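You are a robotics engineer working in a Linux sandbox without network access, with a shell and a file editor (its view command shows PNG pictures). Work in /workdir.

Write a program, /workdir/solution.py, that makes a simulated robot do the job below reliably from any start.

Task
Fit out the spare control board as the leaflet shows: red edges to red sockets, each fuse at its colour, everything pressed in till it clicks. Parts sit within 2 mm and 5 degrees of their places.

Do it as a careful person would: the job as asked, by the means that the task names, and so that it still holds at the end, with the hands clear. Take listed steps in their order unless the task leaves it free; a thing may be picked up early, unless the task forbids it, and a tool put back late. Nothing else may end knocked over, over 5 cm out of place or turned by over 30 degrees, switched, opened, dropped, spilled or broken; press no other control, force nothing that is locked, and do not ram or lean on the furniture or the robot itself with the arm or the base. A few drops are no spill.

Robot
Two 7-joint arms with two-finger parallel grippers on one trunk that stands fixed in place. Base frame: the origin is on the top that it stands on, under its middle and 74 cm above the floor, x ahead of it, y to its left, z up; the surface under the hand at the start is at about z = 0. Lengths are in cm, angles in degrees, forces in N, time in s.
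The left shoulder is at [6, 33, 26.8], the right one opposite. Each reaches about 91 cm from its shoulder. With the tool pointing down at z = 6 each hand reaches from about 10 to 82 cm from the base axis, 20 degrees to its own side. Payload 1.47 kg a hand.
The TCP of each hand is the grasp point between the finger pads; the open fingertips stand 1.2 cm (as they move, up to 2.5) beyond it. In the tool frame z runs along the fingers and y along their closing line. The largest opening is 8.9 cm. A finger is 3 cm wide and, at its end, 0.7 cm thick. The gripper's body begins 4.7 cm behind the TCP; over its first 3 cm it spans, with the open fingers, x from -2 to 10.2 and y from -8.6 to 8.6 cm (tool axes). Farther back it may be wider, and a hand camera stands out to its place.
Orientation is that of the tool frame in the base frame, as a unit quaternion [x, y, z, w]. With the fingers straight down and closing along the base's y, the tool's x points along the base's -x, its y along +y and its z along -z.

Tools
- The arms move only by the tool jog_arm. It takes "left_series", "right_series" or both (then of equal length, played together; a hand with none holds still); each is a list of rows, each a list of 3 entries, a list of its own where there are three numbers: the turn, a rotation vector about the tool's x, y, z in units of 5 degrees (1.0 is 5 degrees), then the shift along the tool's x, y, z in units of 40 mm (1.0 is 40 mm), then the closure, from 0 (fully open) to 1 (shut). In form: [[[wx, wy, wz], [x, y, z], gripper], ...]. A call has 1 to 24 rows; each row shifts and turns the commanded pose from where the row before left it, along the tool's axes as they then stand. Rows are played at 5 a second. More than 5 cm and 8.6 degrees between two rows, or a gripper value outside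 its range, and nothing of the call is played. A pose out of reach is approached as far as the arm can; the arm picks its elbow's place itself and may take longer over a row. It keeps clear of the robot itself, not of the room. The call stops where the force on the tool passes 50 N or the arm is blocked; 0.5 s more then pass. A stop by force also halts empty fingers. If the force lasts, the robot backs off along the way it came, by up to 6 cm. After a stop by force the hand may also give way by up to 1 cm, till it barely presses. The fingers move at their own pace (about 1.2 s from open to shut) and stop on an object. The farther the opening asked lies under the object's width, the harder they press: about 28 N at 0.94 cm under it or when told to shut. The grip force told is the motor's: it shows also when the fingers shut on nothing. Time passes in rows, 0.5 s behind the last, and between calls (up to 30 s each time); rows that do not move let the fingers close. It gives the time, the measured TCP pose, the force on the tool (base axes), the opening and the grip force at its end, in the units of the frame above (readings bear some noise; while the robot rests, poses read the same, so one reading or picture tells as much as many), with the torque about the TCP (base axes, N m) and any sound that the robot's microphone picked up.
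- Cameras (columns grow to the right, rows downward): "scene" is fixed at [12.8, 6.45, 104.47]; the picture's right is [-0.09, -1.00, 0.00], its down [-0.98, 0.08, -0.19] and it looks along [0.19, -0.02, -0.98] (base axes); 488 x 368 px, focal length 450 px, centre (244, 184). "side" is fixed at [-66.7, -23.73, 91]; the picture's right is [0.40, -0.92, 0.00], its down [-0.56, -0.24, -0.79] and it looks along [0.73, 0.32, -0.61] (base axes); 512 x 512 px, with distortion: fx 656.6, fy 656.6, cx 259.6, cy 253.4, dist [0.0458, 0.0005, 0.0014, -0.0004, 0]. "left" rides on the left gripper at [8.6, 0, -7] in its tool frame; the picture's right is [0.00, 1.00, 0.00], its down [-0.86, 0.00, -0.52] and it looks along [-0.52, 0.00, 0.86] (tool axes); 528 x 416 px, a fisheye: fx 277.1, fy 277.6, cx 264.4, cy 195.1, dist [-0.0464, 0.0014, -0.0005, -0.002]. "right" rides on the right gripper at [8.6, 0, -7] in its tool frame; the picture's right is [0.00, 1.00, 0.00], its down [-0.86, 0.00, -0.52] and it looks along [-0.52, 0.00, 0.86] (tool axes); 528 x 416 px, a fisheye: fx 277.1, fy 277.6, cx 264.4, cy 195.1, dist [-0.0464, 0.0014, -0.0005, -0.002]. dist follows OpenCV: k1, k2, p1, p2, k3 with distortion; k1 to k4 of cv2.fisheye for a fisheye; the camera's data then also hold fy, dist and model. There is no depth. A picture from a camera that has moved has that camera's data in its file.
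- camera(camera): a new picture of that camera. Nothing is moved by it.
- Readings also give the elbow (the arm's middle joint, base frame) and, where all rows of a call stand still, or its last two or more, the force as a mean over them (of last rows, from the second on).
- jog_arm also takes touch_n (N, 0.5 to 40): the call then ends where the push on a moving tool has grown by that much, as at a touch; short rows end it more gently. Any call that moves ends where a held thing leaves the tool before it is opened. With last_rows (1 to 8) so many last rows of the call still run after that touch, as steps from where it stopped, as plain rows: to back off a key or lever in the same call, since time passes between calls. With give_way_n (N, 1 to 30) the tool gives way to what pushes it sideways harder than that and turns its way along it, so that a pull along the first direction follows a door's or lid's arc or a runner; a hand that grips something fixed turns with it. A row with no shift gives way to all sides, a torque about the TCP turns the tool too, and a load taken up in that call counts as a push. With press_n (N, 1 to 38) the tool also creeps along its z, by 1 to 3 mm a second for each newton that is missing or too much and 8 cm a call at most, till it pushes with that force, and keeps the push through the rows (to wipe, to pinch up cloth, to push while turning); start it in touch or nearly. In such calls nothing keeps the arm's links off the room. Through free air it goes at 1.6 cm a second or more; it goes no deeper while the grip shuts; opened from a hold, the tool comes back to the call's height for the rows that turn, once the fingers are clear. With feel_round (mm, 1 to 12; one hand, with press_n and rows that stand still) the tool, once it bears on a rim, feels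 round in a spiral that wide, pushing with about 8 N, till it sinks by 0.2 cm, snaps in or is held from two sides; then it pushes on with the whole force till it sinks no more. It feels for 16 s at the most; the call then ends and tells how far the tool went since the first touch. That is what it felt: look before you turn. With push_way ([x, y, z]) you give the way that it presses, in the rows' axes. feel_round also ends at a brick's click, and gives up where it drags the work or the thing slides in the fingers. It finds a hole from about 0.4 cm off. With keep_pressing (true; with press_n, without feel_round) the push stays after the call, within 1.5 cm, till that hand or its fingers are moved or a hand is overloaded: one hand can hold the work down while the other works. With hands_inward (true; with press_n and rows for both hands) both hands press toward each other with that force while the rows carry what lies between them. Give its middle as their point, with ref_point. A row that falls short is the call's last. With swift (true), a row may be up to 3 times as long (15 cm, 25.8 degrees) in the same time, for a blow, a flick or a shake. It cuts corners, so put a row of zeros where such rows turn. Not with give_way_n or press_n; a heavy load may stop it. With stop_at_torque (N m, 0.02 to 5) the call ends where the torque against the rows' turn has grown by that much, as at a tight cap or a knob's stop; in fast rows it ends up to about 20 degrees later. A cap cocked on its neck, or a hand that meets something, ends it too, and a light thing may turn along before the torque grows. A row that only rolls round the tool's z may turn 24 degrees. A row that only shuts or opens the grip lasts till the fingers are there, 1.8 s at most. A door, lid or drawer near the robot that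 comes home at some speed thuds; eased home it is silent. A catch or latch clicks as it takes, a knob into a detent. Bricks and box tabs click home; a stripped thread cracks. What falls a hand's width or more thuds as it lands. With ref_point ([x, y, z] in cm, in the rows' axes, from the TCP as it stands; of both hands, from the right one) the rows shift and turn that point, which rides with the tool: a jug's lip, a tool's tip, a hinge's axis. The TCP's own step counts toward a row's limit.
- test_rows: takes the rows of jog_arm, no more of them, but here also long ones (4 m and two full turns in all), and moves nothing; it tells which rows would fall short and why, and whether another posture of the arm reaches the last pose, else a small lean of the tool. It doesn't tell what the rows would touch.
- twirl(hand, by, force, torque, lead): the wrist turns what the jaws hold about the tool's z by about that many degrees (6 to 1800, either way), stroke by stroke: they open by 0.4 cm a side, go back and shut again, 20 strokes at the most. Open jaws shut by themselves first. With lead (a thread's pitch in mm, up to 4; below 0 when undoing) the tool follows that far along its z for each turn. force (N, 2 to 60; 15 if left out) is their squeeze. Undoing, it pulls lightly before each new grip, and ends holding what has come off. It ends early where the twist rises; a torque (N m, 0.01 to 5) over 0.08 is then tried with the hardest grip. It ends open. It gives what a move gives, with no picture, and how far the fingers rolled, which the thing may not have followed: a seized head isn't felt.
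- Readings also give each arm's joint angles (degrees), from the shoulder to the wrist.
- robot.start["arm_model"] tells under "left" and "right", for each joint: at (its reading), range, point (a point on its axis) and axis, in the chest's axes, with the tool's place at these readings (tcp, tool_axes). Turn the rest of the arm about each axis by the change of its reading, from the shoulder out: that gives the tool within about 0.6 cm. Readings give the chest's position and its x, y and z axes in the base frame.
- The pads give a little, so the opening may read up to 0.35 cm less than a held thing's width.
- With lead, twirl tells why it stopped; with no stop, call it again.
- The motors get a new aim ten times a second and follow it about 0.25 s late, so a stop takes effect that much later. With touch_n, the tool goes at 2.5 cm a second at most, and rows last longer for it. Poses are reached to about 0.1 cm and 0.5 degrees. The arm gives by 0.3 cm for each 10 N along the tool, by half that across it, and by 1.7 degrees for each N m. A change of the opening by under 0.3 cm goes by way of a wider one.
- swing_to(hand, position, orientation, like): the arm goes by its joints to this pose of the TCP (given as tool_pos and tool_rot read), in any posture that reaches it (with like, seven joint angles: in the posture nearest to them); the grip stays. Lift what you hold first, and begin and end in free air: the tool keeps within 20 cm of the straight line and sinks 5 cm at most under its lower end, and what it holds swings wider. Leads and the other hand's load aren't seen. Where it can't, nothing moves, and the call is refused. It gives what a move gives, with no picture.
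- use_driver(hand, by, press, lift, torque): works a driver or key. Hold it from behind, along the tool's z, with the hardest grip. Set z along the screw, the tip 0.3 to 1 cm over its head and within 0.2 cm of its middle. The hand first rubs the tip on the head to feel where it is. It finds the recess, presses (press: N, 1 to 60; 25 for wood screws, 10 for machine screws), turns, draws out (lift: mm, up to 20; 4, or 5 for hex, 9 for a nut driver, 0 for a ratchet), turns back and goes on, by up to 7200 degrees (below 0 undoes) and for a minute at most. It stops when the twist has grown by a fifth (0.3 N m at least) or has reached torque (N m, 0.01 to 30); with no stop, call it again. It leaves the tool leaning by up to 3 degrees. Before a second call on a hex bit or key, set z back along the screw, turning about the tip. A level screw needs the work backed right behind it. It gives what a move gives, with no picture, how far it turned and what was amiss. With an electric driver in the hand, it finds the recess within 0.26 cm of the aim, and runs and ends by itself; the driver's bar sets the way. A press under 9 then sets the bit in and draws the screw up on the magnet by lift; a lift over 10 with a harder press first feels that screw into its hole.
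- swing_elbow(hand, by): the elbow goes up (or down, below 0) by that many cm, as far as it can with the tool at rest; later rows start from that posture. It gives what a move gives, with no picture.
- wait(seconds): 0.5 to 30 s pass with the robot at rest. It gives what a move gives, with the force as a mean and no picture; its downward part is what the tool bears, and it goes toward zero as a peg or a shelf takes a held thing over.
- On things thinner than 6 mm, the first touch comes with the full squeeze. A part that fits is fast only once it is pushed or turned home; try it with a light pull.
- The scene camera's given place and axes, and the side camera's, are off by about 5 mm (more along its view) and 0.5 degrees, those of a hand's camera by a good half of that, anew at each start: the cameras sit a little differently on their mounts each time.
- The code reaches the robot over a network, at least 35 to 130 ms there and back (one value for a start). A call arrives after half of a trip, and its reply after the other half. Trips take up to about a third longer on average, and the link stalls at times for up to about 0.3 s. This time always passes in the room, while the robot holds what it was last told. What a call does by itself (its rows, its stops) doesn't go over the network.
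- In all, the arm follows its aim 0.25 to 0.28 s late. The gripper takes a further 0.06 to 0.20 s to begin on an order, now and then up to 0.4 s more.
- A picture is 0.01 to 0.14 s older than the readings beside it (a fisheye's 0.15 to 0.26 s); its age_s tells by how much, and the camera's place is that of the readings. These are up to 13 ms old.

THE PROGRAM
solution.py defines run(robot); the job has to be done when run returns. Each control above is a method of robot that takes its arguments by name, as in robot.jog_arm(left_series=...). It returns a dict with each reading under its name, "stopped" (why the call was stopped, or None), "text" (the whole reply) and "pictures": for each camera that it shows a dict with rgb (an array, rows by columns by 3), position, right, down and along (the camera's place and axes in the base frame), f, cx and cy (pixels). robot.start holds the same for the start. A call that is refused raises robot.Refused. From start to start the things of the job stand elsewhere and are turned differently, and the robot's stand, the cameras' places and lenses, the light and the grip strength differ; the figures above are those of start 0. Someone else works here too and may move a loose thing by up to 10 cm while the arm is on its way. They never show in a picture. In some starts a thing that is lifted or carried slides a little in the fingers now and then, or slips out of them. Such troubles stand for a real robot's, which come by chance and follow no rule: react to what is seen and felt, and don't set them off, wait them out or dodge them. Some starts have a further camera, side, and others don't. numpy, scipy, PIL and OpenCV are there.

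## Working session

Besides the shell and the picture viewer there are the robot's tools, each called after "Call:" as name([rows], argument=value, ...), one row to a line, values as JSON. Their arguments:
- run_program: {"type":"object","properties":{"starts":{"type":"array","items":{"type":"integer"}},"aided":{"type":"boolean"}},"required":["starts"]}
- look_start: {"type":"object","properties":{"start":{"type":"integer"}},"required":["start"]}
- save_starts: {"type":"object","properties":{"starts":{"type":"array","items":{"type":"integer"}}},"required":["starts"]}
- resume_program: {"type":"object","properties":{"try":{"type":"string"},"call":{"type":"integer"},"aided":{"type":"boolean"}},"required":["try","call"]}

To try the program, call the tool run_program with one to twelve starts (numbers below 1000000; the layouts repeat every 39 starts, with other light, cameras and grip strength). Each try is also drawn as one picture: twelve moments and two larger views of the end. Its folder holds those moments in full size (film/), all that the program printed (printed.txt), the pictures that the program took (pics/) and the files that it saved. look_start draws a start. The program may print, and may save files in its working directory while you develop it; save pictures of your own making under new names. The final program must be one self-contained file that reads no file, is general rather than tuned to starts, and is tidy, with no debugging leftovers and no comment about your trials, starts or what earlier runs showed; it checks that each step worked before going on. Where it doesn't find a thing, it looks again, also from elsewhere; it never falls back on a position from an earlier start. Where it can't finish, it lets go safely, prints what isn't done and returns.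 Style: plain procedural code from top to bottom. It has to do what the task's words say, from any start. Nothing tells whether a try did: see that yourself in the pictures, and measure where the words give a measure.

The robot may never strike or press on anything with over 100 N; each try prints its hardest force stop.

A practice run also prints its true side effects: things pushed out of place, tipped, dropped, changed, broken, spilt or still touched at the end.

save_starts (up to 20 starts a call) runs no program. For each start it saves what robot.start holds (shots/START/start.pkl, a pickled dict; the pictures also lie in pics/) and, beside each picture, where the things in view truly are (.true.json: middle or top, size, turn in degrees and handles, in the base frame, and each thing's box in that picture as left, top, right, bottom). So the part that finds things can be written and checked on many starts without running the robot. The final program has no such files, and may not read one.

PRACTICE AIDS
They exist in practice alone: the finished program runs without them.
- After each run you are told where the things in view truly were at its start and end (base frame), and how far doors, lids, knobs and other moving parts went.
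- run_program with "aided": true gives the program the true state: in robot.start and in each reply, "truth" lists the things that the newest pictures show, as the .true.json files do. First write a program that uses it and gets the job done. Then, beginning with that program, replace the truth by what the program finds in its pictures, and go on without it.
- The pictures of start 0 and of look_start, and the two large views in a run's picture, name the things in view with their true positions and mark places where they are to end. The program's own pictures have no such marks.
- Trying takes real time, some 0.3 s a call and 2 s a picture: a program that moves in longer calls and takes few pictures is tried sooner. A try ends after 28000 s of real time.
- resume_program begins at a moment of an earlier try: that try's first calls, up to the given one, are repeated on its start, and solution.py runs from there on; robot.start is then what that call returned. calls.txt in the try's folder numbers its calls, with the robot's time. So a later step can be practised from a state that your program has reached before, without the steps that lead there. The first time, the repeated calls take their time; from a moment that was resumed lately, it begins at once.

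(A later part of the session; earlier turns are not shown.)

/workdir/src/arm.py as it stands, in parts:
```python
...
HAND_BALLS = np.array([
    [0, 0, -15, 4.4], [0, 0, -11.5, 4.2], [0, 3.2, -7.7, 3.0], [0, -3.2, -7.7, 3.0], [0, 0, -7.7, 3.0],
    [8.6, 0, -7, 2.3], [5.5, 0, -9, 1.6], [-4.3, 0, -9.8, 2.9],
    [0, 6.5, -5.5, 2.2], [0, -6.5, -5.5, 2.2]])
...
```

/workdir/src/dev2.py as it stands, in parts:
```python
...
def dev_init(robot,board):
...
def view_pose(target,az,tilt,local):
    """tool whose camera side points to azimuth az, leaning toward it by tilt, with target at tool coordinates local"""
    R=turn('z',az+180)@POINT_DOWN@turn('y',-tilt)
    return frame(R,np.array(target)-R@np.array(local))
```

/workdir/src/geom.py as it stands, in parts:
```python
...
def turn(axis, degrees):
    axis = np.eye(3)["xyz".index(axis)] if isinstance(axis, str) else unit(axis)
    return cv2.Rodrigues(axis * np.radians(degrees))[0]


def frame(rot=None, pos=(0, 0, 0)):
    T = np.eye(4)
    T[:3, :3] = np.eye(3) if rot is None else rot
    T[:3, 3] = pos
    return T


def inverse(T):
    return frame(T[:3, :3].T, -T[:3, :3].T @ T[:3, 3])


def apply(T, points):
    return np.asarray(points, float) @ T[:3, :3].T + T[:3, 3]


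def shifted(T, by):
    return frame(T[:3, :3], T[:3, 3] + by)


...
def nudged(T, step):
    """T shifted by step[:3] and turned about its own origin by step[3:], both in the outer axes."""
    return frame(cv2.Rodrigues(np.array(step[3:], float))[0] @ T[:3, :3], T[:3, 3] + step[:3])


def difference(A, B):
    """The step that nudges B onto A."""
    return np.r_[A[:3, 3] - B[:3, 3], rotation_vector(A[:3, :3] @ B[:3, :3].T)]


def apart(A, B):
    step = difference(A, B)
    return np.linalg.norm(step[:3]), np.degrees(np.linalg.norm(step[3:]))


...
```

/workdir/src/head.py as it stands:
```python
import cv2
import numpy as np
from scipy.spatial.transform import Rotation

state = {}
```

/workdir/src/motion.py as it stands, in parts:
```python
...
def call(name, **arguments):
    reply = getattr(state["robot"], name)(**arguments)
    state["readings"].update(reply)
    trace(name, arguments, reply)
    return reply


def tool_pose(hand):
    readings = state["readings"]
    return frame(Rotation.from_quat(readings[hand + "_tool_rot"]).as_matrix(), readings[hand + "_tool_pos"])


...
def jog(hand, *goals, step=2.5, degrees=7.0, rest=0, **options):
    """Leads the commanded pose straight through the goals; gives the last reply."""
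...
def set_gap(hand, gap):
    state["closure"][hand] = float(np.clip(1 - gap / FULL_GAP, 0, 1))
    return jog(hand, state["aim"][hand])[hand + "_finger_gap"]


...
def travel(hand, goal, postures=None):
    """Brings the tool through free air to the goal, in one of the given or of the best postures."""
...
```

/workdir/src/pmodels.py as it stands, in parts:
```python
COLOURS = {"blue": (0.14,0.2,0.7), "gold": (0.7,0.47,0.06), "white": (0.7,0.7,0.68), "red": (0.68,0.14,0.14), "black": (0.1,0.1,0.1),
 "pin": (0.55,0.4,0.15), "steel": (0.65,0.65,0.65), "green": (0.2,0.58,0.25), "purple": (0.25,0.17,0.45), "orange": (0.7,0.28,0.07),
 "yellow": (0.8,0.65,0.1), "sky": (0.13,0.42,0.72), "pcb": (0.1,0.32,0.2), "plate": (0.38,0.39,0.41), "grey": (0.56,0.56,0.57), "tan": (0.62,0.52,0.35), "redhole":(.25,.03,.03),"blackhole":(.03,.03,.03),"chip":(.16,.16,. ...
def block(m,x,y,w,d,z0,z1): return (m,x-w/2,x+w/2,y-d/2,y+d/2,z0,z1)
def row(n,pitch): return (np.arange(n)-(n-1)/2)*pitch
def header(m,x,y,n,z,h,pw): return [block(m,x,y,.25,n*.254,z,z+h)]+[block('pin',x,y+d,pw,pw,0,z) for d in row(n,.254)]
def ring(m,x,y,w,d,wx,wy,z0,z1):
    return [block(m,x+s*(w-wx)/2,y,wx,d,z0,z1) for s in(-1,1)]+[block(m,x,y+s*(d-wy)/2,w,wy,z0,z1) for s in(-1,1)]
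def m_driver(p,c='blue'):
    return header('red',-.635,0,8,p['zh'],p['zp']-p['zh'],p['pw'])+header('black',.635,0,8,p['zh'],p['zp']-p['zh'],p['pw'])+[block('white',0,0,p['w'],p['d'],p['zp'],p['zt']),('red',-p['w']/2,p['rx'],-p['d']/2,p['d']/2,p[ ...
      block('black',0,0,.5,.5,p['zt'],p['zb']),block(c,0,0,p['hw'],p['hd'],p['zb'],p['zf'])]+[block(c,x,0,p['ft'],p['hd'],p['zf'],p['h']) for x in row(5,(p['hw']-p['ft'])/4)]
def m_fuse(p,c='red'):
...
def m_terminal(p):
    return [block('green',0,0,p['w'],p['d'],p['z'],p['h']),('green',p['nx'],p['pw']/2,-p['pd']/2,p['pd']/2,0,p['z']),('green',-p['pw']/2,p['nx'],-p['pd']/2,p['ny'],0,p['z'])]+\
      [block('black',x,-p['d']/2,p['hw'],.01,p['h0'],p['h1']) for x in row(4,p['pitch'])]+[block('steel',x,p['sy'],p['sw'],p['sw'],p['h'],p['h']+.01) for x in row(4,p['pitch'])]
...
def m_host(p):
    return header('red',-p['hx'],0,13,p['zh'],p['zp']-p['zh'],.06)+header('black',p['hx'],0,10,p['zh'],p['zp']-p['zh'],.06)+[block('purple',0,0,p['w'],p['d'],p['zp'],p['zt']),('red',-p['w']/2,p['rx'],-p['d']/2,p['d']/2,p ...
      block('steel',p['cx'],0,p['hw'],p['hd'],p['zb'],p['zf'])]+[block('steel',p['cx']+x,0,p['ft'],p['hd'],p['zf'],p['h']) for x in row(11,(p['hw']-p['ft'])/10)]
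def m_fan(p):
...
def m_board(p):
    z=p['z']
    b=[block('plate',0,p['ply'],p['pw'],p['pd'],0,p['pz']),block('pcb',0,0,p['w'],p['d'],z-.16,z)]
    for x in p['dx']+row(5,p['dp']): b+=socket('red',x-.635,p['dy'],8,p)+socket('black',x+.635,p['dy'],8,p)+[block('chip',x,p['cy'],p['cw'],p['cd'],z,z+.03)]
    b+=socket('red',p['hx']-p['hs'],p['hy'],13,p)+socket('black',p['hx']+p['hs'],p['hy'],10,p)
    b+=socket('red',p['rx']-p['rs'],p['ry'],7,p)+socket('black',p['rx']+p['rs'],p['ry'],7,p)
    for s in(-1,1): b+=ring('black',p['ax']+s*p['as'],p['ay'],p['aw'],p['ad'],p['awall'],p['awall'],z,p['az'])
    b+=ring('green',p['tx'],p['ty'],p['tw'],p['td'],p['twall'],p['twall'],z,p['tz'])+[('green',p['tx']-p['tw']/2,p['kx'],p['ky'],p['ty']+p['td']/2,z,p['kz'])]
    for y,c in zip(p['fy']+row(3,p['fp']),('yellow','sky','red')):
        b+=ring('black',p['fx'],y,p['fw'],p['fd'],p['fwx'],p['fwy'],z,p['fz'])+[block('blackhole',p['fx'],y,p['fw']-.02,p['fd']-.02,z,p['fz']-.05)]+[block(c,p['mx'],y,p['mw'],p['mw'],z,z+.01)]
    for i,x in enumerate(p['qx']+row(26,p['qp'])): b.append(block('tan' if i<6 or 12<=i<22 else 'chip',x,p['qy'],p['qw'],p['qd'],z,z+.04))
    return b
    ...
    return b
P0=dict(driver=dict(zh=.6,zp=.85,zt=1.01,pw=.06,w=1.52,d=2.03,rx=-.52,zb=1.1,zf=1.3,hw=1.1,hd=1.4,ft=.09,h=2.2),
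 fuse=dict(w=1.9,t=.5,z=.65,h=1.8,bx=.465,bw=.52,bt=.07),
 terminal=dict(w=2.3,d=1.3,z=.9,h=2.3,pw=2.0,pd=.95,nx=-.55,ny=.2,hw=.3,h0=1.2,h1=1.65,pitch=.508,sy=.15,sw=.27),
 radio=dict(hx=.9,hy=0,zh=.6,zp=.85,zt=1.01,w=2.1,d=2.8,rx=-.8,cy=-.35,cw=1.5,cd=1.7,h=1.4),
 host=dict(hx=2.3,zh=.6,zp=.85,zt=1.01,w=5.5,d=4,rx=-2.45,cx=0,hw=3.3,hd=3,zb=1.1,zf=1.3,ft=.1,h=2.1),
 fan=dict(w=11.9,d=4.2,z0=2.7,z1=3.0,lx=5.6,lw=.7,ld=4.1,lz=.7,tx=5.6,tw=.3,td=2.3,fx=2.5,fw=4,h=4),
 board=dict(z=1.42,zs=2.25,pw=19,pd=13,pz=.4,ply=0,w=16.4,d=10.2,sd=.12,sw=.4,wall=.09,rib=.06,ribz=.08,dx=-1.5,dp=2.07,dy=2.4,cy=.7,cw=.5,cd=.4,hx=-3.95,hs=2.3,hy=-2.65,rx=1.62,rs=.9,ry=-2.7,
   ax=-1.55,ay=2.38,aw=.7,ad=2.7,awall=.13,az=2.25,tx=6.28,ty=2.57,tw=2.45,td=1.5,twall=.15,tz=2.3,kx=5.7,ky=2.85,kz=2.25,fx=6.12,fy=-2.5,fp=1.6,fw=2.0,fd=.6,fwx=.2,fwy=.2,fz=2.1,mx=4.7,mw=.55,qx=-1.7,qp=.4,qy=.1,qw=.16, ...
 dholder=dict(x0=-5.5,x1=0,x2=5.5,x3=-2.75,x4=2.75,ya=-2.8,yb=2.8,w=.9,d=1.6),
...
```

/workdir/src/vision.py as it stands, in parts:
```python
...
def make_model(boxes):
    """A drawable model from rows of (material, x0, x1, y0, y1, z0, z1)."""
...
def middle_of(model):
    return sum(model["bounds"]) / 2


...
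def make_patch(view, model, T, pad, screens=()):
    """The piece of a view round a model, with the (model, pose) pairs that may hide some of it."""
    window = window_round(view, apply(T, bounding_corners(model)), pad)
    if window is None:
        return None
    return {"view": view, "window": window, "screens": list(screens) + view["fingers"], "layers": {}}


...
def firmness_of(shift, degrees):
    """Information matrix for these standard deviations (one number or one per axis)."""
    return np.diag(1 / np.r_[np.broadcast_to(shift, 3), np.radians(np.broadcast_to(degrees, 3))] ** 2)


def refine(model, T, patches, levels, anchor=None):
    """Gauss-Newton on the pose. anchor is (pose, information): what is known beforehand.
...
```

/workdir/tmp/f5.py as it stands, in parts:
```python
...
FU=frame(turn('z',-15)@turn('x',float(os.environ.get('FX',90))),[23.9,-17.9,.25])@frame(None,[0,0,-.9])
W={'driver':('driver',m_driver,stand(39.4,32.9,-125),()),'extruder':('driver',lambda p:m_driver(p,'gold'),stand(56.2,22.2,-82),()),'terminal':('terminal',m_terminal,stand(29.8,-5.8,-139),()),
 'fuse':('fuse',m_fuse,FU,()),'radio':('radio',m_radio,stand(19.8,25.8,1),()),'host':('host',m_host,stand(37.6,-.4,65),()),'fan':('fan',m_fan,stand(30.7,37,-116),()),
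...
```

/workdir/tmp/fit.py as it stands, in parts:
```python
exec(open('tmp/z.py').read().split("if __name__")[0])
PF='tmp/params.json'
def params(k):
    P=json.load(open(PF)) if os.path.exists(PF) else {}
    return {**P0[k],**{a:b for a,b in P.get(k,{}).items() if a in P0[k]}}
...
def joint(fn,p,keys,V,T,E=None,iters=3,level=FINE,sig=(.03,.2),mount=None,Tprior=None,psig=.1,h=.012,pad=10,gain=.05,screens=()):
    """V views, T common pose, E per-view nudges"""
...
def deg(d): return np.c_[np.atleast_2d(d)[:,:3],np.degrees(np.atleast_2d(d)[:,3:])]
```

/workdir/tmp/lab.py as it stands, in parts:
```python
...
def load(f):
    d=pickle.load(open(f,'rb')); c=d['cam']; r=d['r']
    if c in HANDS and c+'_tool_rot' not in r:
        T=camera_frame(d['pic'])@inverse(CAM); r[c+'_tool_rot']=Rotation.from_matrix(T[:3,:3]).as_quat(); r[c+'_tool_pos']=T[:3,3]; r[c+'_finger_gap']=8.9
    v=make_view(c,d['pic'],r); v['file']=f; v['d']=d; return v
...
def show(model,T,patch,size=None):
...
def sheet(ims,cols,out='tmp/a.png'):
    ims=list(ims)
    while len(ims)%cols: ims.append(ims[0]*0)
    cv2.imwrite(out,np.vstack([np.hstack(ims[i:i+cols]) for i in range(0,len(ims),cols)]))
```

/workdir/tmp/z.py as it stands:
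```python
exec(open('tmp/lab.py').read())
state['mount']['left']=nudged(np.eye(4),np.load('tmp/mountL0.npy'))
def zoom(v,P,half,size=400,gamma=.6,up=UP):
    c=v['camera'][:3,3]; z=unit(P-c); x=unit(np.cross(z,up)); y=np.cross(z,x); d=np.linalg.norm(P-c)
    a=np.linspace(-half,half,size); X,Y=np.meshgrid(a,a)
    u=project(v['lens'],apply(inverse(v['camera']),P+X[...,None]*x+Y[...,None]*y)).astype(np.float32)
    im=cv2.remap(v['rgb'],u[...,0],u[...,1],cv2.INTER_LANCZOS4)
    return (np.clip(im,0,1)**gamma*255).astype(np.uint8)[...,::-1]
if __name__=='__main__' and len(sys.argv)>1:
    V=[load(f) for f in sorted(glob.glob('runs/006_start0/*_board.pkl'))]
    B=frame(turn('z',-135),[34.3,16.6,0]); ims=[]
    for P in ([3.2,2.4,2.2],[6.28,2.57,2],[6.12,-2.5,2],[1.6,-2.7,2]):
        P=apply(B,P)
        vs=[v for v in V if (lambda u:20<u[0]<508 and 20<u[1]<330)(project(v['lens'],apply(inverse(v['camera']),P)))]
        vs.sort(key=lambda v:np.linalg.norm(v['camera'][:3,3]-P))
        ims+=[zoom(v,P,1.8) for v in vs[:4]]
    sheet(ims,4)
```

View /workdir/tmp/a.png

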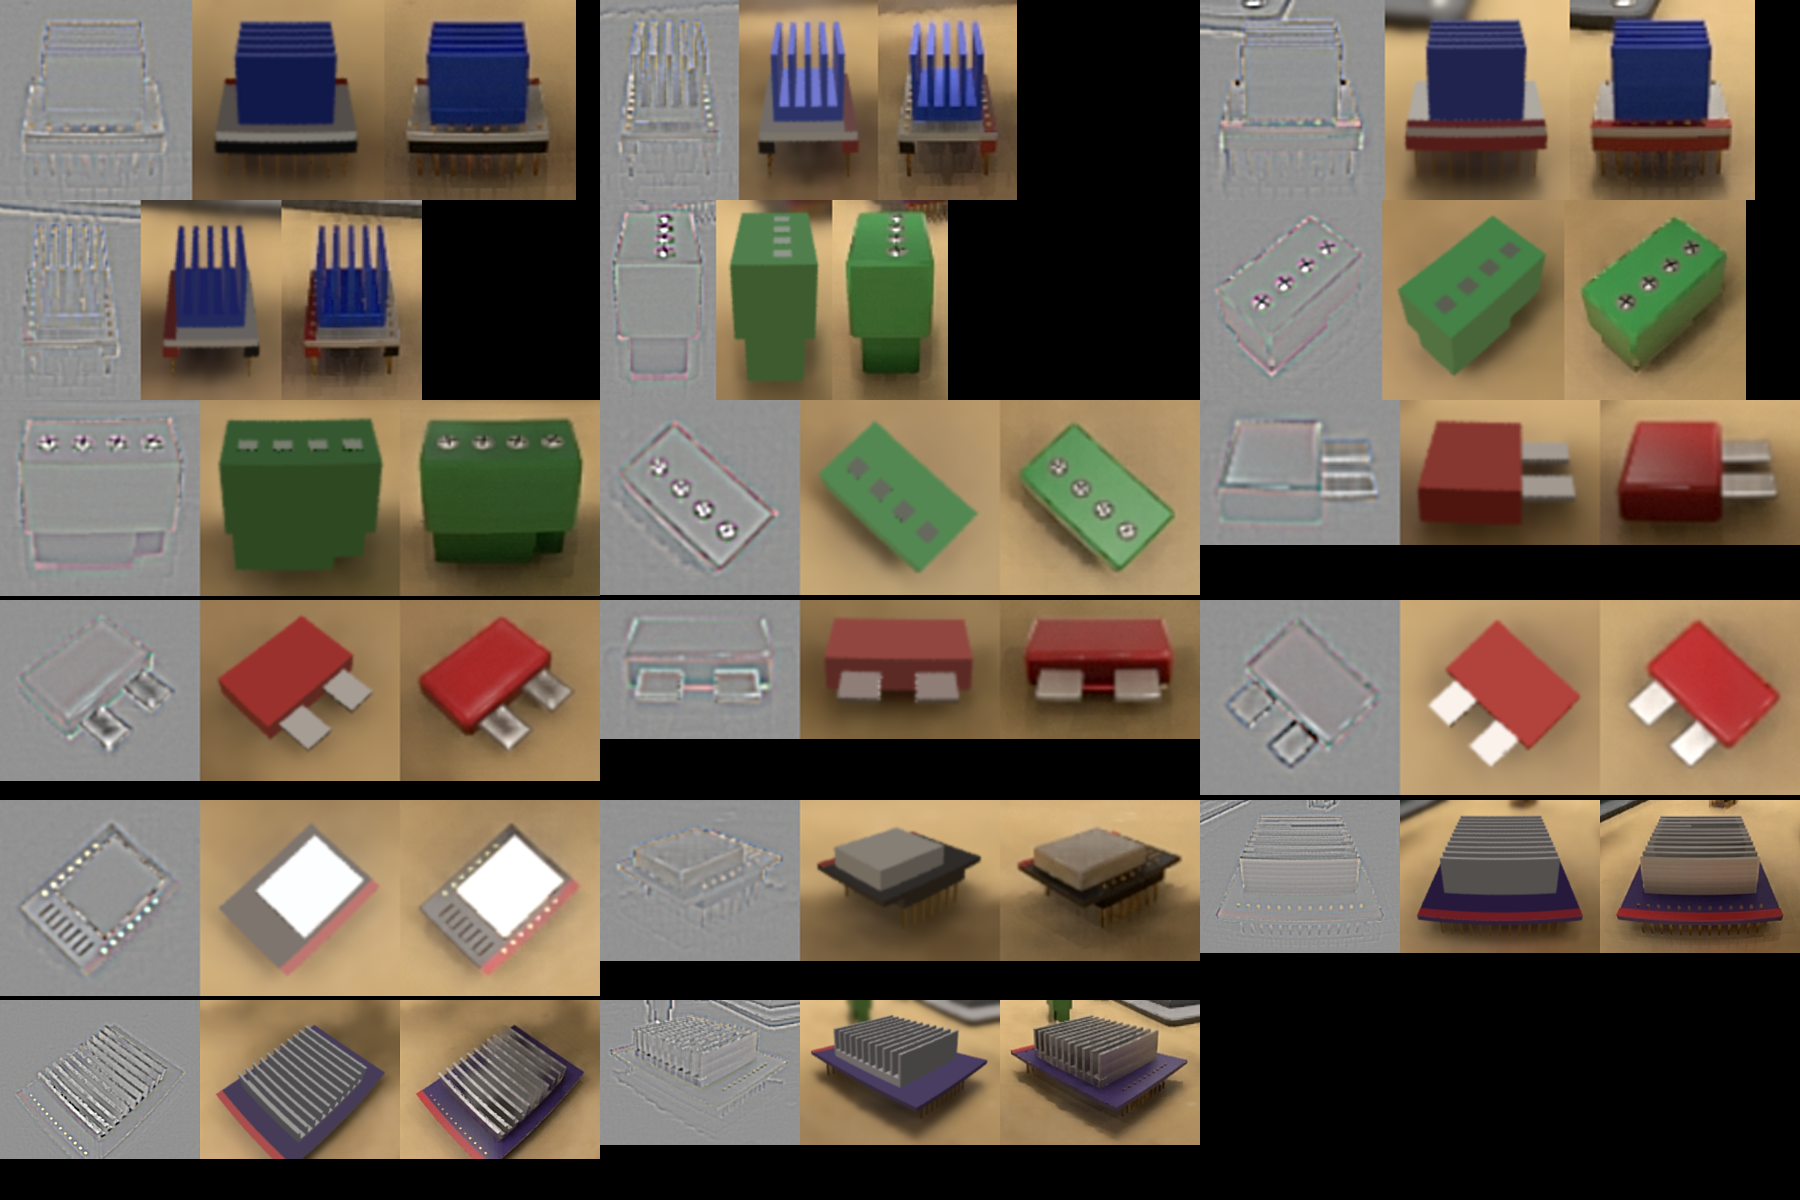

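```bash
cd /workdir && cat > tmp/f6.py <<'E'
exec(open('tmp/fit.py').read())
T,E,state['mount']=pickle.load(open('tmp/board.pkl','rb'))
state['mount']['left']=state['mount']['left']@nudged(np.eye(4),np.r_[0.007,0.019,-0.065,np.radians([0.075,0.029,-0.109])])
def stand(x,y,a): return frame(turn('z',a),[x,y,0])
W={'driver':(m_driver,stand(39.4,32.9,-125),dict(zb=1.0,hw=1.1,hd=1.4,ft=.1,pw=.05,zf=1.3,zt=1.0)),'terminal':(m_terminal,stand(29.8,-5.8,-139),dict(z=.95,h0=1.12,h1=1.62,hw=.33,sy=.125)),'host':(m_host,stand(37.6,-.4,65),dict(hw=3.4,zb=1.0,hx=2.286))}
ims=[]
for tag,(fn,T0,ch) in W.items():
    m=make_model(fn({**P0[tag],**ch}))
    for f in sorted(glob.glob(f'runs/006_start0/*_{tag}.pkl')):
        v=load(f); pa=make_patch(v,m,T0,8)
        T,res,H=refine(m,T0,[pa],[(MEDIUM,4),(FINE,8)])
        c=v['camera'][:3,3]; a=apply(T,middle_of(m))-c; b=apply(T0,middle_of(m))-c
        print(tag,'dist %.2f %.2f'%(np.linalg.norm(a),np.linalg.norm(b)),deg(difference(T,T0))[0],'%.0f/%.0f'%(res[0]['cost'],res[0]['plain']))
        ims.append(show(m,T,pa,290))
sheet(ims[:2]+ims[5:7]+ims[-3:],2)
E
python tmp/f6.py
```

```text
driver dist 8.59 8.34 [ -0.096  -0.159  -0.171 -14.318  10.223  -0.608] 1307/3291
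driver dist 8.08 7.94 [-0.094 -0.023 -0.178  0.033  0.149 -0.331] 1027/4403
driver dist 8.25 7.97 [-0.165 -0.131 -0.181  0.253 -0.233  0.111] 1183/5140
driver dist 9.06 8.83 [ 0.083 -0.028 -0.235  0.799  0.676  0.001] 957/4746
driver dist 11.17 10.92 [ 0.162  0.014 -0.235  0.461 -0.174 -0.113] 924/4451
terminal dist 8.14 7.93 [ 0.041  0.066 -0.267 -0.716  1.084 -0.507] 1184/3709
terminal dist 9.49 8.96 [ 0.033  0.102 -0.493 -4.501 -2.704  0.148] 770/1386
terminal dist 9.22 8.90 [-0.103  0.165 -0.268 -0.778  0.102  0.671] 581/2968
terminal dist 11.24 10.97 [  0.147  -0.289  -0.255 -11.321  -4.137   1.378] 892/1383
terminal dist 8.26 7.92 [-0.26  -0.017 -0.296  0.918 -0.04   0.229] 598/3885
terminal dist 8.04 7.91 [-0.012  0.004 -0.098  2.596  4.329 -4.969] 2576/3754
terminal dist 10.79 10.18 [ 0.505  0.06  -0.372  1.407  0.478  1.188] 1777/4532
host dist 7.90 7.93 [-0.058 -0.104 -0.089 -1.403  1.165 -0.102] 5639/9593
host dist 9.18 8.98 [-0.015  0.045 -0.202 -0.417 -0.153 -0.568] 7740/11585
host dist 10.38 10.23 [-0.1   -0.062 -0.116 -0.227 -0.099 -0.353] 2866/8171
```

View /workdir/tmp/a.png

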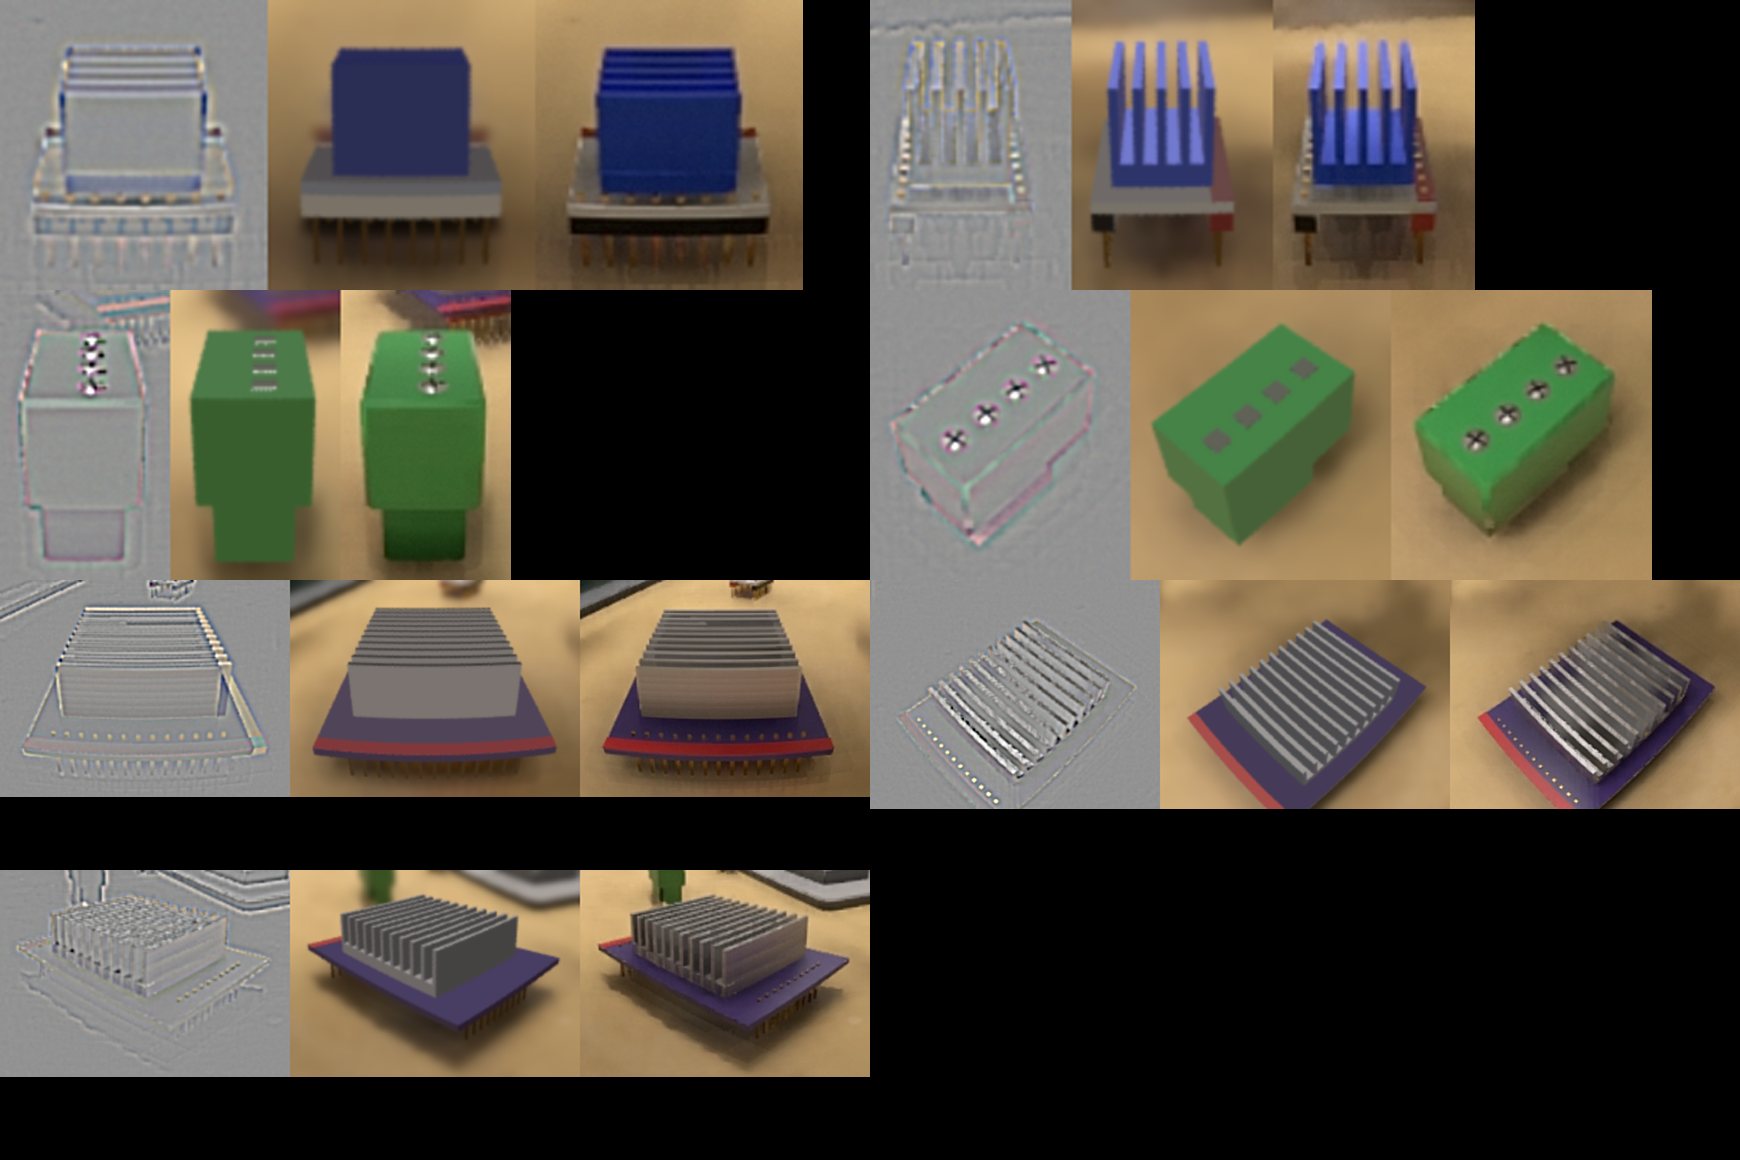

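```bash
cd /workdir && cat > tmp/f7.py <<'E'
exec(open('tmp/fit.py').read())
from scipy.optimize import least_squares
T,E,state['mount']=pickle.load(open('tmp/board.pkl','rb'))
V=[load(f) for f in sorted(glob.glob('runs/007_start0/v*.pkl'))]
V=[v for v in V if v['d']['tag'] in('waited','far','yaw')]
p=params('board'); m=make_model(m_board(p))
Ts=[refine(m,T,[make_patch(v,m,T,10)],[(MEDIUM,3),(FINE,5)])[0] for v in V]
# board pose in camera frame from the pictures; solve mount, board, scale
Z=[inverse(v['camera'])@t for v,t in zip(V,Ts)]
def f(x,free):
    M=nudged(np.eye(4),x[:6]); B=nudged(T,x[6:12]); out=[]
    for v,z in zip(V,Z):
        out.append(difference(v['nominal']@M@frame(z[:3,:3],z[:3,3]*(1+x[12]*free)),B)/[.02,.02,.03,.002,.002,.001])
    return np.r_[np.ravel(out),x[12]*.1]
for free in(0,1):
    r=least_squares(f,np.zeros(13),args=(free,)); sd=np.sqrt(np.diag(np.linalg.inv(r.jac.T@r.jac)))
    print(deg(r.x[:6]),deg(r.x[6:12]),r.x[12],'sd',sd,'cost',r.cost); print(deg(r.fun[:-1].reshape(-1,6)*[.02,.02,.03,.002,.002,.001]))
print(deg(difference(state['mount']['left'],np.eye(4))))
E
python tmp/f7.py
```

```text
[[ 0.048 -0.004  0.259 -0.228  0.046  0.324]] [[ 0.057 -0.033 -0.113  0.217  0.357  0.243]] 0.0 sd [ 0.027  0.885  1.463  0.001  0.002  0.002  0.012  0.013  1.71   0.001  0.001  0.003 10.   ] cost 38.86971511689024
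[[-0.016 -0.007  0.016  0.008  0.122 -0.007]
 [-0.005 -0.006  0.005  0.07   0.122  0.017]
 [-0.012 -0.008  0.015  0.069  0.129  0.021]
 [ 0.01   0.007 -0.003 -0.035 -0.004  0.002]
 [-0.014  0.01  -0.041 -0.034 -0.014  0.015]
 [ 0.024 -0.006 -0.013 -0.006 -0.109  0.019]
 [ 0.05  -0.001 -0.021 -0.042 -0.188  0.04 ]
 [ 0.034  0.021 -0.017  0.044 -0.036 -0.019]
 [-0.018  0.004 -0.043 -0.222 -0.211 -0.099]
 [-0.018 -0.    -0.05  -0.082 -0.001  0.015]
 [-0.021  0.004  0.011  0.075  0.126 -0.016]
 [-0.004  0.013  0.041  0.309 -0.016  0.014]
 [-0.002 -0.006  0.013  0.049 -0.032  0.001]
 [-0.019 -0.021  0.022 -0.158  0.069  0.036]
 [-0.014 -0.006  0.005 -0.2   -0.078  0.056]
 [ 0.033 -0.002  0.053  0.119  0.005 -0.036]
 [-0.009  0.004  0.008  0.035  0.115 -0.056]]
[[ 0.048  0.863 -1.361 -0.236  0.051  0.299]] [[ 0.022 -0.001  1.589  0.209  0.359  0.267]] 0.011021866645615493 sd [0.027 0.909 1.513 0.001 0.002 0.002 0.014 0.015 1.757 0.001 0.001 0.003 0.003] cost 30.006935852476172
[[-0.015 -0.006  0.004  0.005  0.12  -0.007]
 [-0.002 -0.004 -0.008  0.066  0.12   0.017]
 [-0.01  -0.006  0.004  0.065  0.127  0.021]
 [ 0.012  0.013 -0.004 -0.038 -0.006  0.002]
 [-0.012  0.015 -0.031 -0.038 -0.016  0.015]
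 [ 0.021 -0.01   0.006 -0.009 -0.111  0.019]
 [ 0.018  0.004 -0.001 -0.046 -0.19   0.04 ]
 [ 0.004 -0.005  0.005  0.041 -0.038 -0.019]
 [ 0.    -0.022 -0.023 -0.226 -0.214 -0.099]
 [ 0.02   0.015 -0.032 -0.085 -0.004  0.015]
 [-0.021  0.01   0.001  0.071  0.124 -0.016]
 [-0.001  0.017  0.031  0.307 -0.012  0.014]
 [ 0.001 -0.001  0.002  0.052 -0.024  0.001]
 [-0.016 -0.017  0.011 -0.15   0.078  0.036]
 [-0.016 -0.004 -0.005 -0.186 -0.07   0.056]
 [ 0.026 -0.004  0.043  0.139  0.003 -0.036]
 [-0.009  0.005 -0.004  0.032  0.113 -0.056]]
[[ 0.047 -0.023  0.08  -0.347 -0.116  0.501]]
```

```bash
cd /workdir && python - <<'E'
import json
P=json.load(open('tmp/params.json'))
b=P['board']
for k in b:
    if k not in('z','zs','pz','az','tz','kz','fz','rib','ribz','sd','sw','wall'): b[k]=round(b[k]*1.011,3)
b.update(w=16.4,d=10.4,dp=2.1,fp=1.6)
for k in('qx','qp'): b.pop(k)
P={'board':b}; json.dump(P,open('tmp/params.json','w'))
s=open('src/pmodels.py').read()
s=s.replace("""for d in row(n,.254)]
def ring""","""for d in row(n,.254)]+[block('dot',x,y+d,.08,.08,z+h+.15,z+h+.18) for d in row(n,.254)]
def ring""")
s=s.replace('"redhole"','"dot":(.7,.6,.35),"plug":(.12,.4,.15),"redhole"')
s=s.replace("('green',p['nx'],p['pw']/2,-p['pd']/2,p['pd']/2,0,p['z']),('green',-p['pw']/2","('plug',p['nx'],p['pw']/2,-p['pd']/2,p['pd']/2,0,p['z']),('plug',-p['pw']/2")
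s=s.replace("block('black',0,0,.5,.5,p['zt'],p['zb']),block(c,0,0,p['hw'],p['hd'],p['zb'],p['zf'])","block(c,0,0,p['hw'],p['hd'],p['zt'],p['zf'])")
s=s.replace("pw=.06,w=1.52,d=2.03,rx=-.52,zb=1.1,zf=1.3,hw=1.1,hd=1.4,ft=.09,h=2.2","pw=.055,w=1.52,d=2.03,rx=-.56,zf=1.3,hw=1.1,hd=1.4,ft=.1,h=2.2")
s=s.replace("z=.9,h=2.3,pw=2.0,pd=.95,nx=-.55,ny=.2,hw=.3,h0=1.2,h1=1.65,pitch=.508,sy=.15,sw=.27","z=.95,h=2.3,pw=2.1,pd=.96,nx=-.54,ny=.17,hw=.33,h0=1.12,h1=1.63,pitch=.508,sy=.125,sw=.27")
s=s.replace("p['zb'],p['zf'])]+[block('steel'","p['zt'],p['zf'])]+[block('steel'").replace("hx=2.3,zh=.6,zp=.85,zt=1.01,w=5.5,d=4,rx=-2.45,cx=0,hw=3.3,hd=3,zb=1.1,zf=1.3,ft=.1","hx=2.286,zh=.6,zp=.85,zt=1.01,w=5.5,d=4,rx=-2.45,cx=0,hw=3.4,hd=3,zf=1.3,ft=.1")
s=s.replace("row(26,p['qp'])): b.append(block('tan' if i<6 or 12<=i<22","row(24,p['qp'])): b.append(block('tan' if i<6 or 11<=i<21").replace("qx=-1.7,qp=.4","qx=-1.72,qp=.423")
open('src/pmodels.py','w').write(s)
E
cat > tmp/f6.py <<'E'
exec(open('tmp/fit.py').read())
T,E,state['mount']=pickle.load(open('tmp/board.pkl','rb'))
state['mount']['left']=state['mount']['left']@nudged(np.eye(4),np.r_[0.007,0.019,-0.065,np.radians([0.075,0.029,-0.109])])
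def stand(x,y,a): return frame(turn('z',a),[x,y,0])
W={'driver':(m_driver,stand(39.4,32.9,-125)),'extruder':(lambda p:m_driver(p,'gold'),stand(56.2,22.2,-82)),'terminal':(m_terminal,stand(29.8,-5.8,-139)),'host':(m_host,stand(37.6,-.4,65))}
C0=dict(COLOURS)
for gamma in(1,2):
  for k in C0: COLOURS[k]=np.array(C0[k])**gamma*(1 if gamma==1 else 1.4)
  for tag,(fn,T0) in W.items():
    V=[load(f) for f in sorted(glob.glob(f'runs/006_start0/*_{tag}.pkl'))]
    for v in V: v['rgb']=v['rgb']**gamma*(1 if gamma==1 else 1.4)
    p=params(tag.replace('extruder','driver')); f=lambda q:[(b[0],*(np.array(b[1:])*(1+q['s']/2))) for b in fn(p)]
    flat=firmness_of([5,5,1],[.1,.1,50])
    q,T,E=joint(f,{'s':0},['s'],V,T0,None,3,MEDIUM,sig=(.06,.2),Tprior=(T0,flat),gain=.3)
    q,T,E=joint(f,q,['s'],V,T,E,6,FINE,sig=(.06,.2),Tprior=(T0,flat),gain=.3)
    print('>',gamma,tag,'scale %.3f'%(1+q['s']/2),deg(difference(T,T0)),deg(E).std(0))
E
python tmp/f6.py | grep '^>\|^5'
```

```text
5 cost 5718 plain 22160 maxd 0.003
> 1 driver scale 0.965 [[-0.02   0.01  -0.022  0.07   0.047 -0.121]] [0.094 0.095 0.02  0.05  0.085 0.084]
5 cost 6067 plain 11817 maxd 0.004
> 1 extruder scale 0.984 [[-0.008  0.02  -0.068  0.019  0.022 -0.084]] [0.08  0.031 0.073 0.102 0.088 0.043]
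5 cost 8006 plain 21507 maxd 0.004
> 1 terminal scale 0.970 [[ 0.007  0.064 -0.106  0.107  0.081  0.094]] [0.085 0.053 0.079 0.171 0.127 0.087]
5 cost 15923 plain 29186 maxd 0.002
> 1 host scale 0.988 [[-0.025 -0.056 -0.062 -0.265  0.088 -0.521]] [0.034 0.06  0.022 0.425 0.387 0.086]
5 cost 5806 plain 22857 maxd 0.001
> 2 driver scale 0.972 [[-0.029  0.008 -0.035  0.053  0.039 -0.131]] [0.085 0.083 0.02  0.112 0.071 0.083]
5 cost 6274 plain 11764 maxd 0.005
> 2 extruder scale 0.984 [[ 0.001 -0.06  -0.088 -0.024  0.016 -0.01 ]] [0.055 0.094 0.052 0.069 0.124 0.059]
5 cost 9429 plain 26818 maxd 0.005
> 2 terminal scale 0.965 [[ 0.001  0.052 -0.056  0.113  0.091  0.001]] [0.072 0.077 0.073 0.18  0.153 0.125]
5 cost 19198 plain 32829 maxd 0.002
> 2 host scale 0.987 [[-0.024 -0.045 -0.063 -0.31   0.139 -0.335]] [0.047 0.046 0.015 0.555 0.496 0.175]
```

View /workdir/start0/pics/000_scene.png

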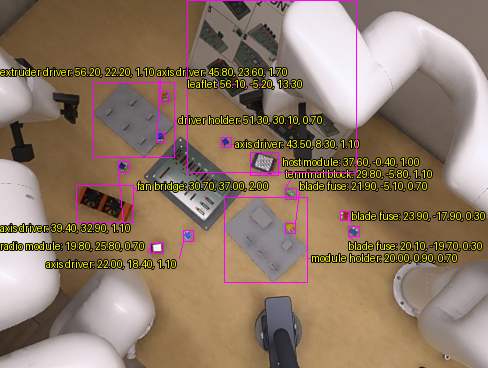

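View /workdir/start0/pics/000_side.png

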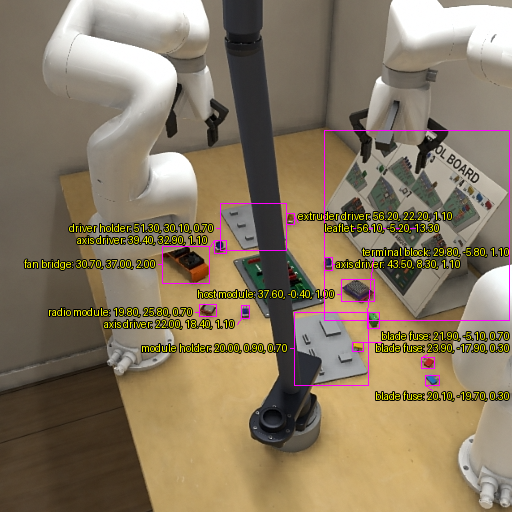

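```bash
cd /workdir && cat > src/e6.py <<'E'
def run(robot):
    dev_init(robot,(34.3,16.6,-135))
    h='left'
    def probe(az,tilt,gap,roll=0):
        R=view_pose([0,0,0],az,tilt,(0,0,0))[:3,:3]@turn('x',roll)
        low=min(((HAND_BALLS[:,:3]@R.T)[:,2]-HAND_BALLS[:,3]).min(),-3.2-abs(roll)/25)
        T=frame(R,[58,53,-low+1.5])
        if apart(tool_pose(h),T)[1]>25:
            if not travel(h,T): print('no way',az,tilt); return
        else: jog(h,T)
        set_gap(h,gap)
        r=jog(h,frame(R,[58,53,-0.5]),step=.25,touch_n=3)
        r2=call('wait',seconds=.6); P=tool_pose(h)
        print(az,tilt,roll,'gap',r2[h+'_finger_gap'],'z %.2f'%P[2,3],'down',-P[2,:3].round(3),r2[h+'_wrist_force'],r2[h+'_torque'],file=open('probe.txt','a'))
        jog(h,shifted(T,[0,0,2]))
    for g in(8.9,6.5,4.5,3,2,1,0): probe(180,0,g)
    for t in(10,20,30,45,55,62,67,72,77): probe(0,-t,2)
    for t in(10,20,30,37,44,52): probe(180,t,2)
    for r in(20,40,55): probe(180,0,2,r)
    for r in(20,40): probe(180,0,0,r)
E
cat src/head.py src/geom.py src/arm.py src/motion.py src/dev2.py src/e6.py > solution.py
```

```text
(no output)
```

Call:
run_program(starts=[0], aided=true)

```text
start 0: the program ran to its end; ended at 208 s after 137 calls; force stops 0; side effects: none; picture: runs/008_start0/film.png
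truly, at the start (base frame, cm): axis driver middle [43.5, 8.3, 1.1], turned -58.0 degrees; axis driver middle [45.8, 23.6, 1.7], turned 96.0 degrees; axis driver middle [39.4, 32.9, 1.1], turned -125.0 degrees; axis driver middle [22.0, 18.4, 1.1], turned 117.0 degrees; extruder driver middle [56.2, 22.2, 1.1], turned -82.0 degrees; blade fuse middle [23.9, -17.9, 0.3], turned -15.0 degrees; blade fuse middle [20.1, -19.7, 0.3], turned -130.0 degrees; blade fuse middle [21.9, -5.1, 0.7], turned 121.0 degrees; host module middle [37.6, -0.4, 1.0], turned 65.0 degrees; radio module middle [19.8, 25.8, 0.7], turned 1.0 degrees; terminal block middle [29.8, -5.8, 1.1], turned -139.0 degrees; fan bridge middle [30.7, 37.0, 2.0], turned -116.0 degrees; driver holder middle [51.3, 30.1, 0.7], turned -135.0 degrees; leaflet middle [56.1, -5.2, 13.3], turned -135.0 degrees; module holder middle [20.0, 0.9, 0.7], turned -142.0 degrees
truly, at the end (base frame, cm): axis driver middle [43.5, 8.3, 1.1], turned -58.0 degrees; axis driver middle [45.8, 23.6, 1.7], turned 96.0 degrees; axis driver middle [39.4, 32.9, 1.1], turned -125.0 degrees; axis driver middle [22.0, 18.4, 1.1], turned 117.0 degrees; extruder driver middle [56.2, 22.2, 1.1], turned -82.0 degrees; blade fuse middle [23.9, -17.9, 0.3], turned -15.0 degrees; blade fuse middle [20.1, -19.7, 0.3], turned -130.0 degrees; blade fuse middle [21.9, -5.1, 0.7], turned 121.0 degrees; host module middle [37.6, -0.4, 1.0], turned 65.0 degrees; radio module middle [19.8, 25.8, 0.7], turned 1.0 degrees; terminal block middle [29.8, -5.8, 1.1], turned -139.0 degrees; fan bridge middle [30.7, 37.0, 2.0], turned -116.0 degrees; driver holder middle [51.3, 30.1, 0.7], turned -135.0 degrees; leaflet middle [56.1, -5.2, 13.3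], turned -135.0 degrees; module holder middle [20.0, 0.9, 0.7], turned -142.0 degrees
```

```bash
cd /workdir && cat runs/008_start0/probe.txt; grep stopped runs/008_start0/log.txt | head -3
```

```text
180 0 0 gap 8.91 z 1.22 down [-0. -0.  1.] [0.0, -0.1, 0.3] [-0.01, 0.01, 0.0]
180 0 0 gap 6.46 z 1.99 down [-0. -0.  1.] [-0.3, 0.2, 0.4] [-0.02, 0.0, 0.04]
180 0 0 gap 4.48 z 2.37 down [-0. -0.  1.] [0.6, 0.5, 0.1] [0.02, 0.0, -0.03]
180 0 0 gap 3.01 z 2.50 down [-0. -0.  1.] [-0.5, 0.8, -0.4] [0.02, 0.0, 0.02]
180 0 0 gap 2.01 z 2.52 down [-0.  0.  1.] [0.4, 0.7, 0.2] [0.0, -0.02, 0.0]
180 0 0 gap 1.02 z 2.51 down [ 0. -0.  1.] [1.2, 0.1, 0.9] [-0.01, -0.04, -0.01]
180 0 0 gap 0.01 z 2.45 down [0.01 0.   1.  ] [-0.2, -0.4, -0.4] [0.01, -0.01, 0.02]
0 -10 0 gap 1.98 z 2.75 down [-0.17 -0.    0.99] [0.4, -0.8, 0.3] [0.04, -0.04, -0.04]
0 -20 0 gap 1.98 z 2.90 down [-0.34  0.    0.94] [-0.2, -1.2, -0.3] [0.01, 0.0, 0.02]
0 -30 0 gap 1.98 z 2.95 down [-0.5  -0.    0.87] [0.0, 0.3, 0.2] [0.02, 0.03, -0.02]
0 -45 0 gap 1.98 z 2.84 down [-0.71 -0.    0.71] [-0.3, -0.1, 0.9] [0.0, -0.03, 0.02]
0 -55 0 gap 1.98 z 2.66 down [-0.82  0.01  0.57] [-0.1, 0.2, 0.9] [0.0, 0.01, -0.05]
0 -62 0 gap 1.98 z 2.53 down [-0.88 -0.    0.47] [-0.5, 0.6, -0.1] [0.01, -0.01, -0.02]
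0 -67 0 gap 1.98 z 2.55 down [-0.92 -0.    0.39] [-0.3, 0.0, -0.7] [-0.01, 0.01, -0.01]
0 -72 0 gap 1.98 z 4.94 down [-0.95  0.01  0.31] [0.2, -0.1, 0.1] [-0.02, -0.01, 0.01]
0 -77 0 gap 1.98 z 7.92 down [-0.97  0.01  0.24] [0.7, -0.5, -0.3] [0.0, 0.0, 0.02]
180 10 0 gap 1.98 z 2.76 down [0.17 0.   0.98] [0.3, -0.1, -1.1] [-0.02, -0.01, -0.02]
180 20 0 gap 1.98 z 2.88 down [ 0.34 -0.    0.94] [-0.1, 0.8, 0.6] [0.01, -0.05, 0.01]
180 30 0 gap 1.98 z 2.95 down [ 0.5  -0.    0.87] [-0.7, 0.1, 0.5] [0.06, -0.01, -0.02]
180 37 0 gap 1.98 z 2.92 down [0.61 0.   0.79] [-0.3, 0.1, -0.1] [0.0, -0.01, 0.02]
180 44 0 gap 1.98 z 2.88 down [ 0.69 -0.    0.72] [-0.2, 0.0, 0.9] [-0.02, 0.0, -0.02]
180 52 0 gap 1.98 z 3.52 down [ 0.79 -0.    0.62] [0.2, 0.1, 1.4] [0.01, 0.02, 0.03]
180 0 20 gap 1.98 z 2.92 down [-0.    0.34  0.94] [-0.7, -0.4, 0.6] [0.02, -0.01, -0.02]
180 0 40 gap 1.98 z 2.95 down [0.   0.65 0.77] [0.2, -0.5, 0.3] [0.01, 0.0, 0.02]
180 0 55 gap 1.97 z 2.95 down [-0.    0.82  0.57] [-0.6, 0.4, 1.5] [0.01, 0.01, -0.06]
180 0 20 gap 0.0 z 2.44 down [0.   0.34 0.94] [-0.1, 0.5, 0.1] [-0.01, 0.03, 0.0]
180 0 40 gap 0.0 z 2.17 down [0.   0.64 0.77] [-0.2, -1.9, 0.3] [-0.01, 0.0, 0.02]
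jog_arm left t 7.6 [58.04, 53.01, 1.22] q [-35.7, 35.6, 15.9, 107.0, -14.6, 39.3, 168.6] dq  gap 8.91 0.2 F [-0.4, -0.1, 1.1] stopped in row 16 (left hand): the force on the tool changed by as much as was asked; the commanded pose now lies on the row's line, as far along as the tool got  real 5
jog_arm left t 15.4 [57.98, 53.11, 1.99] q [-35.8, 34.6, 15.9, 107.2, -14.0, 40.1, 168.2] dq  gap 6.51 0.3 F [0.1, 0.0, 1.2] stopped in row 13 (left hand): the force on the tool changed by as much as was asked; the commanded pose now lies on the row's line, as far along as the tool got  real 11
jog_arm left t 22.5 [57.97, 52.94, 2.37] q [-34.5, 33.9, 14.7, 107.4, -12.6, 40.3, 167.4] dq  gap 4.48 0.1 F [0.0, 0.2, 0.5] stopped in row 11 (left hand): the force on the tool changed by as much as was asked; the commanded pose now lies on the row's line, as far along as the tool got  real 16
```

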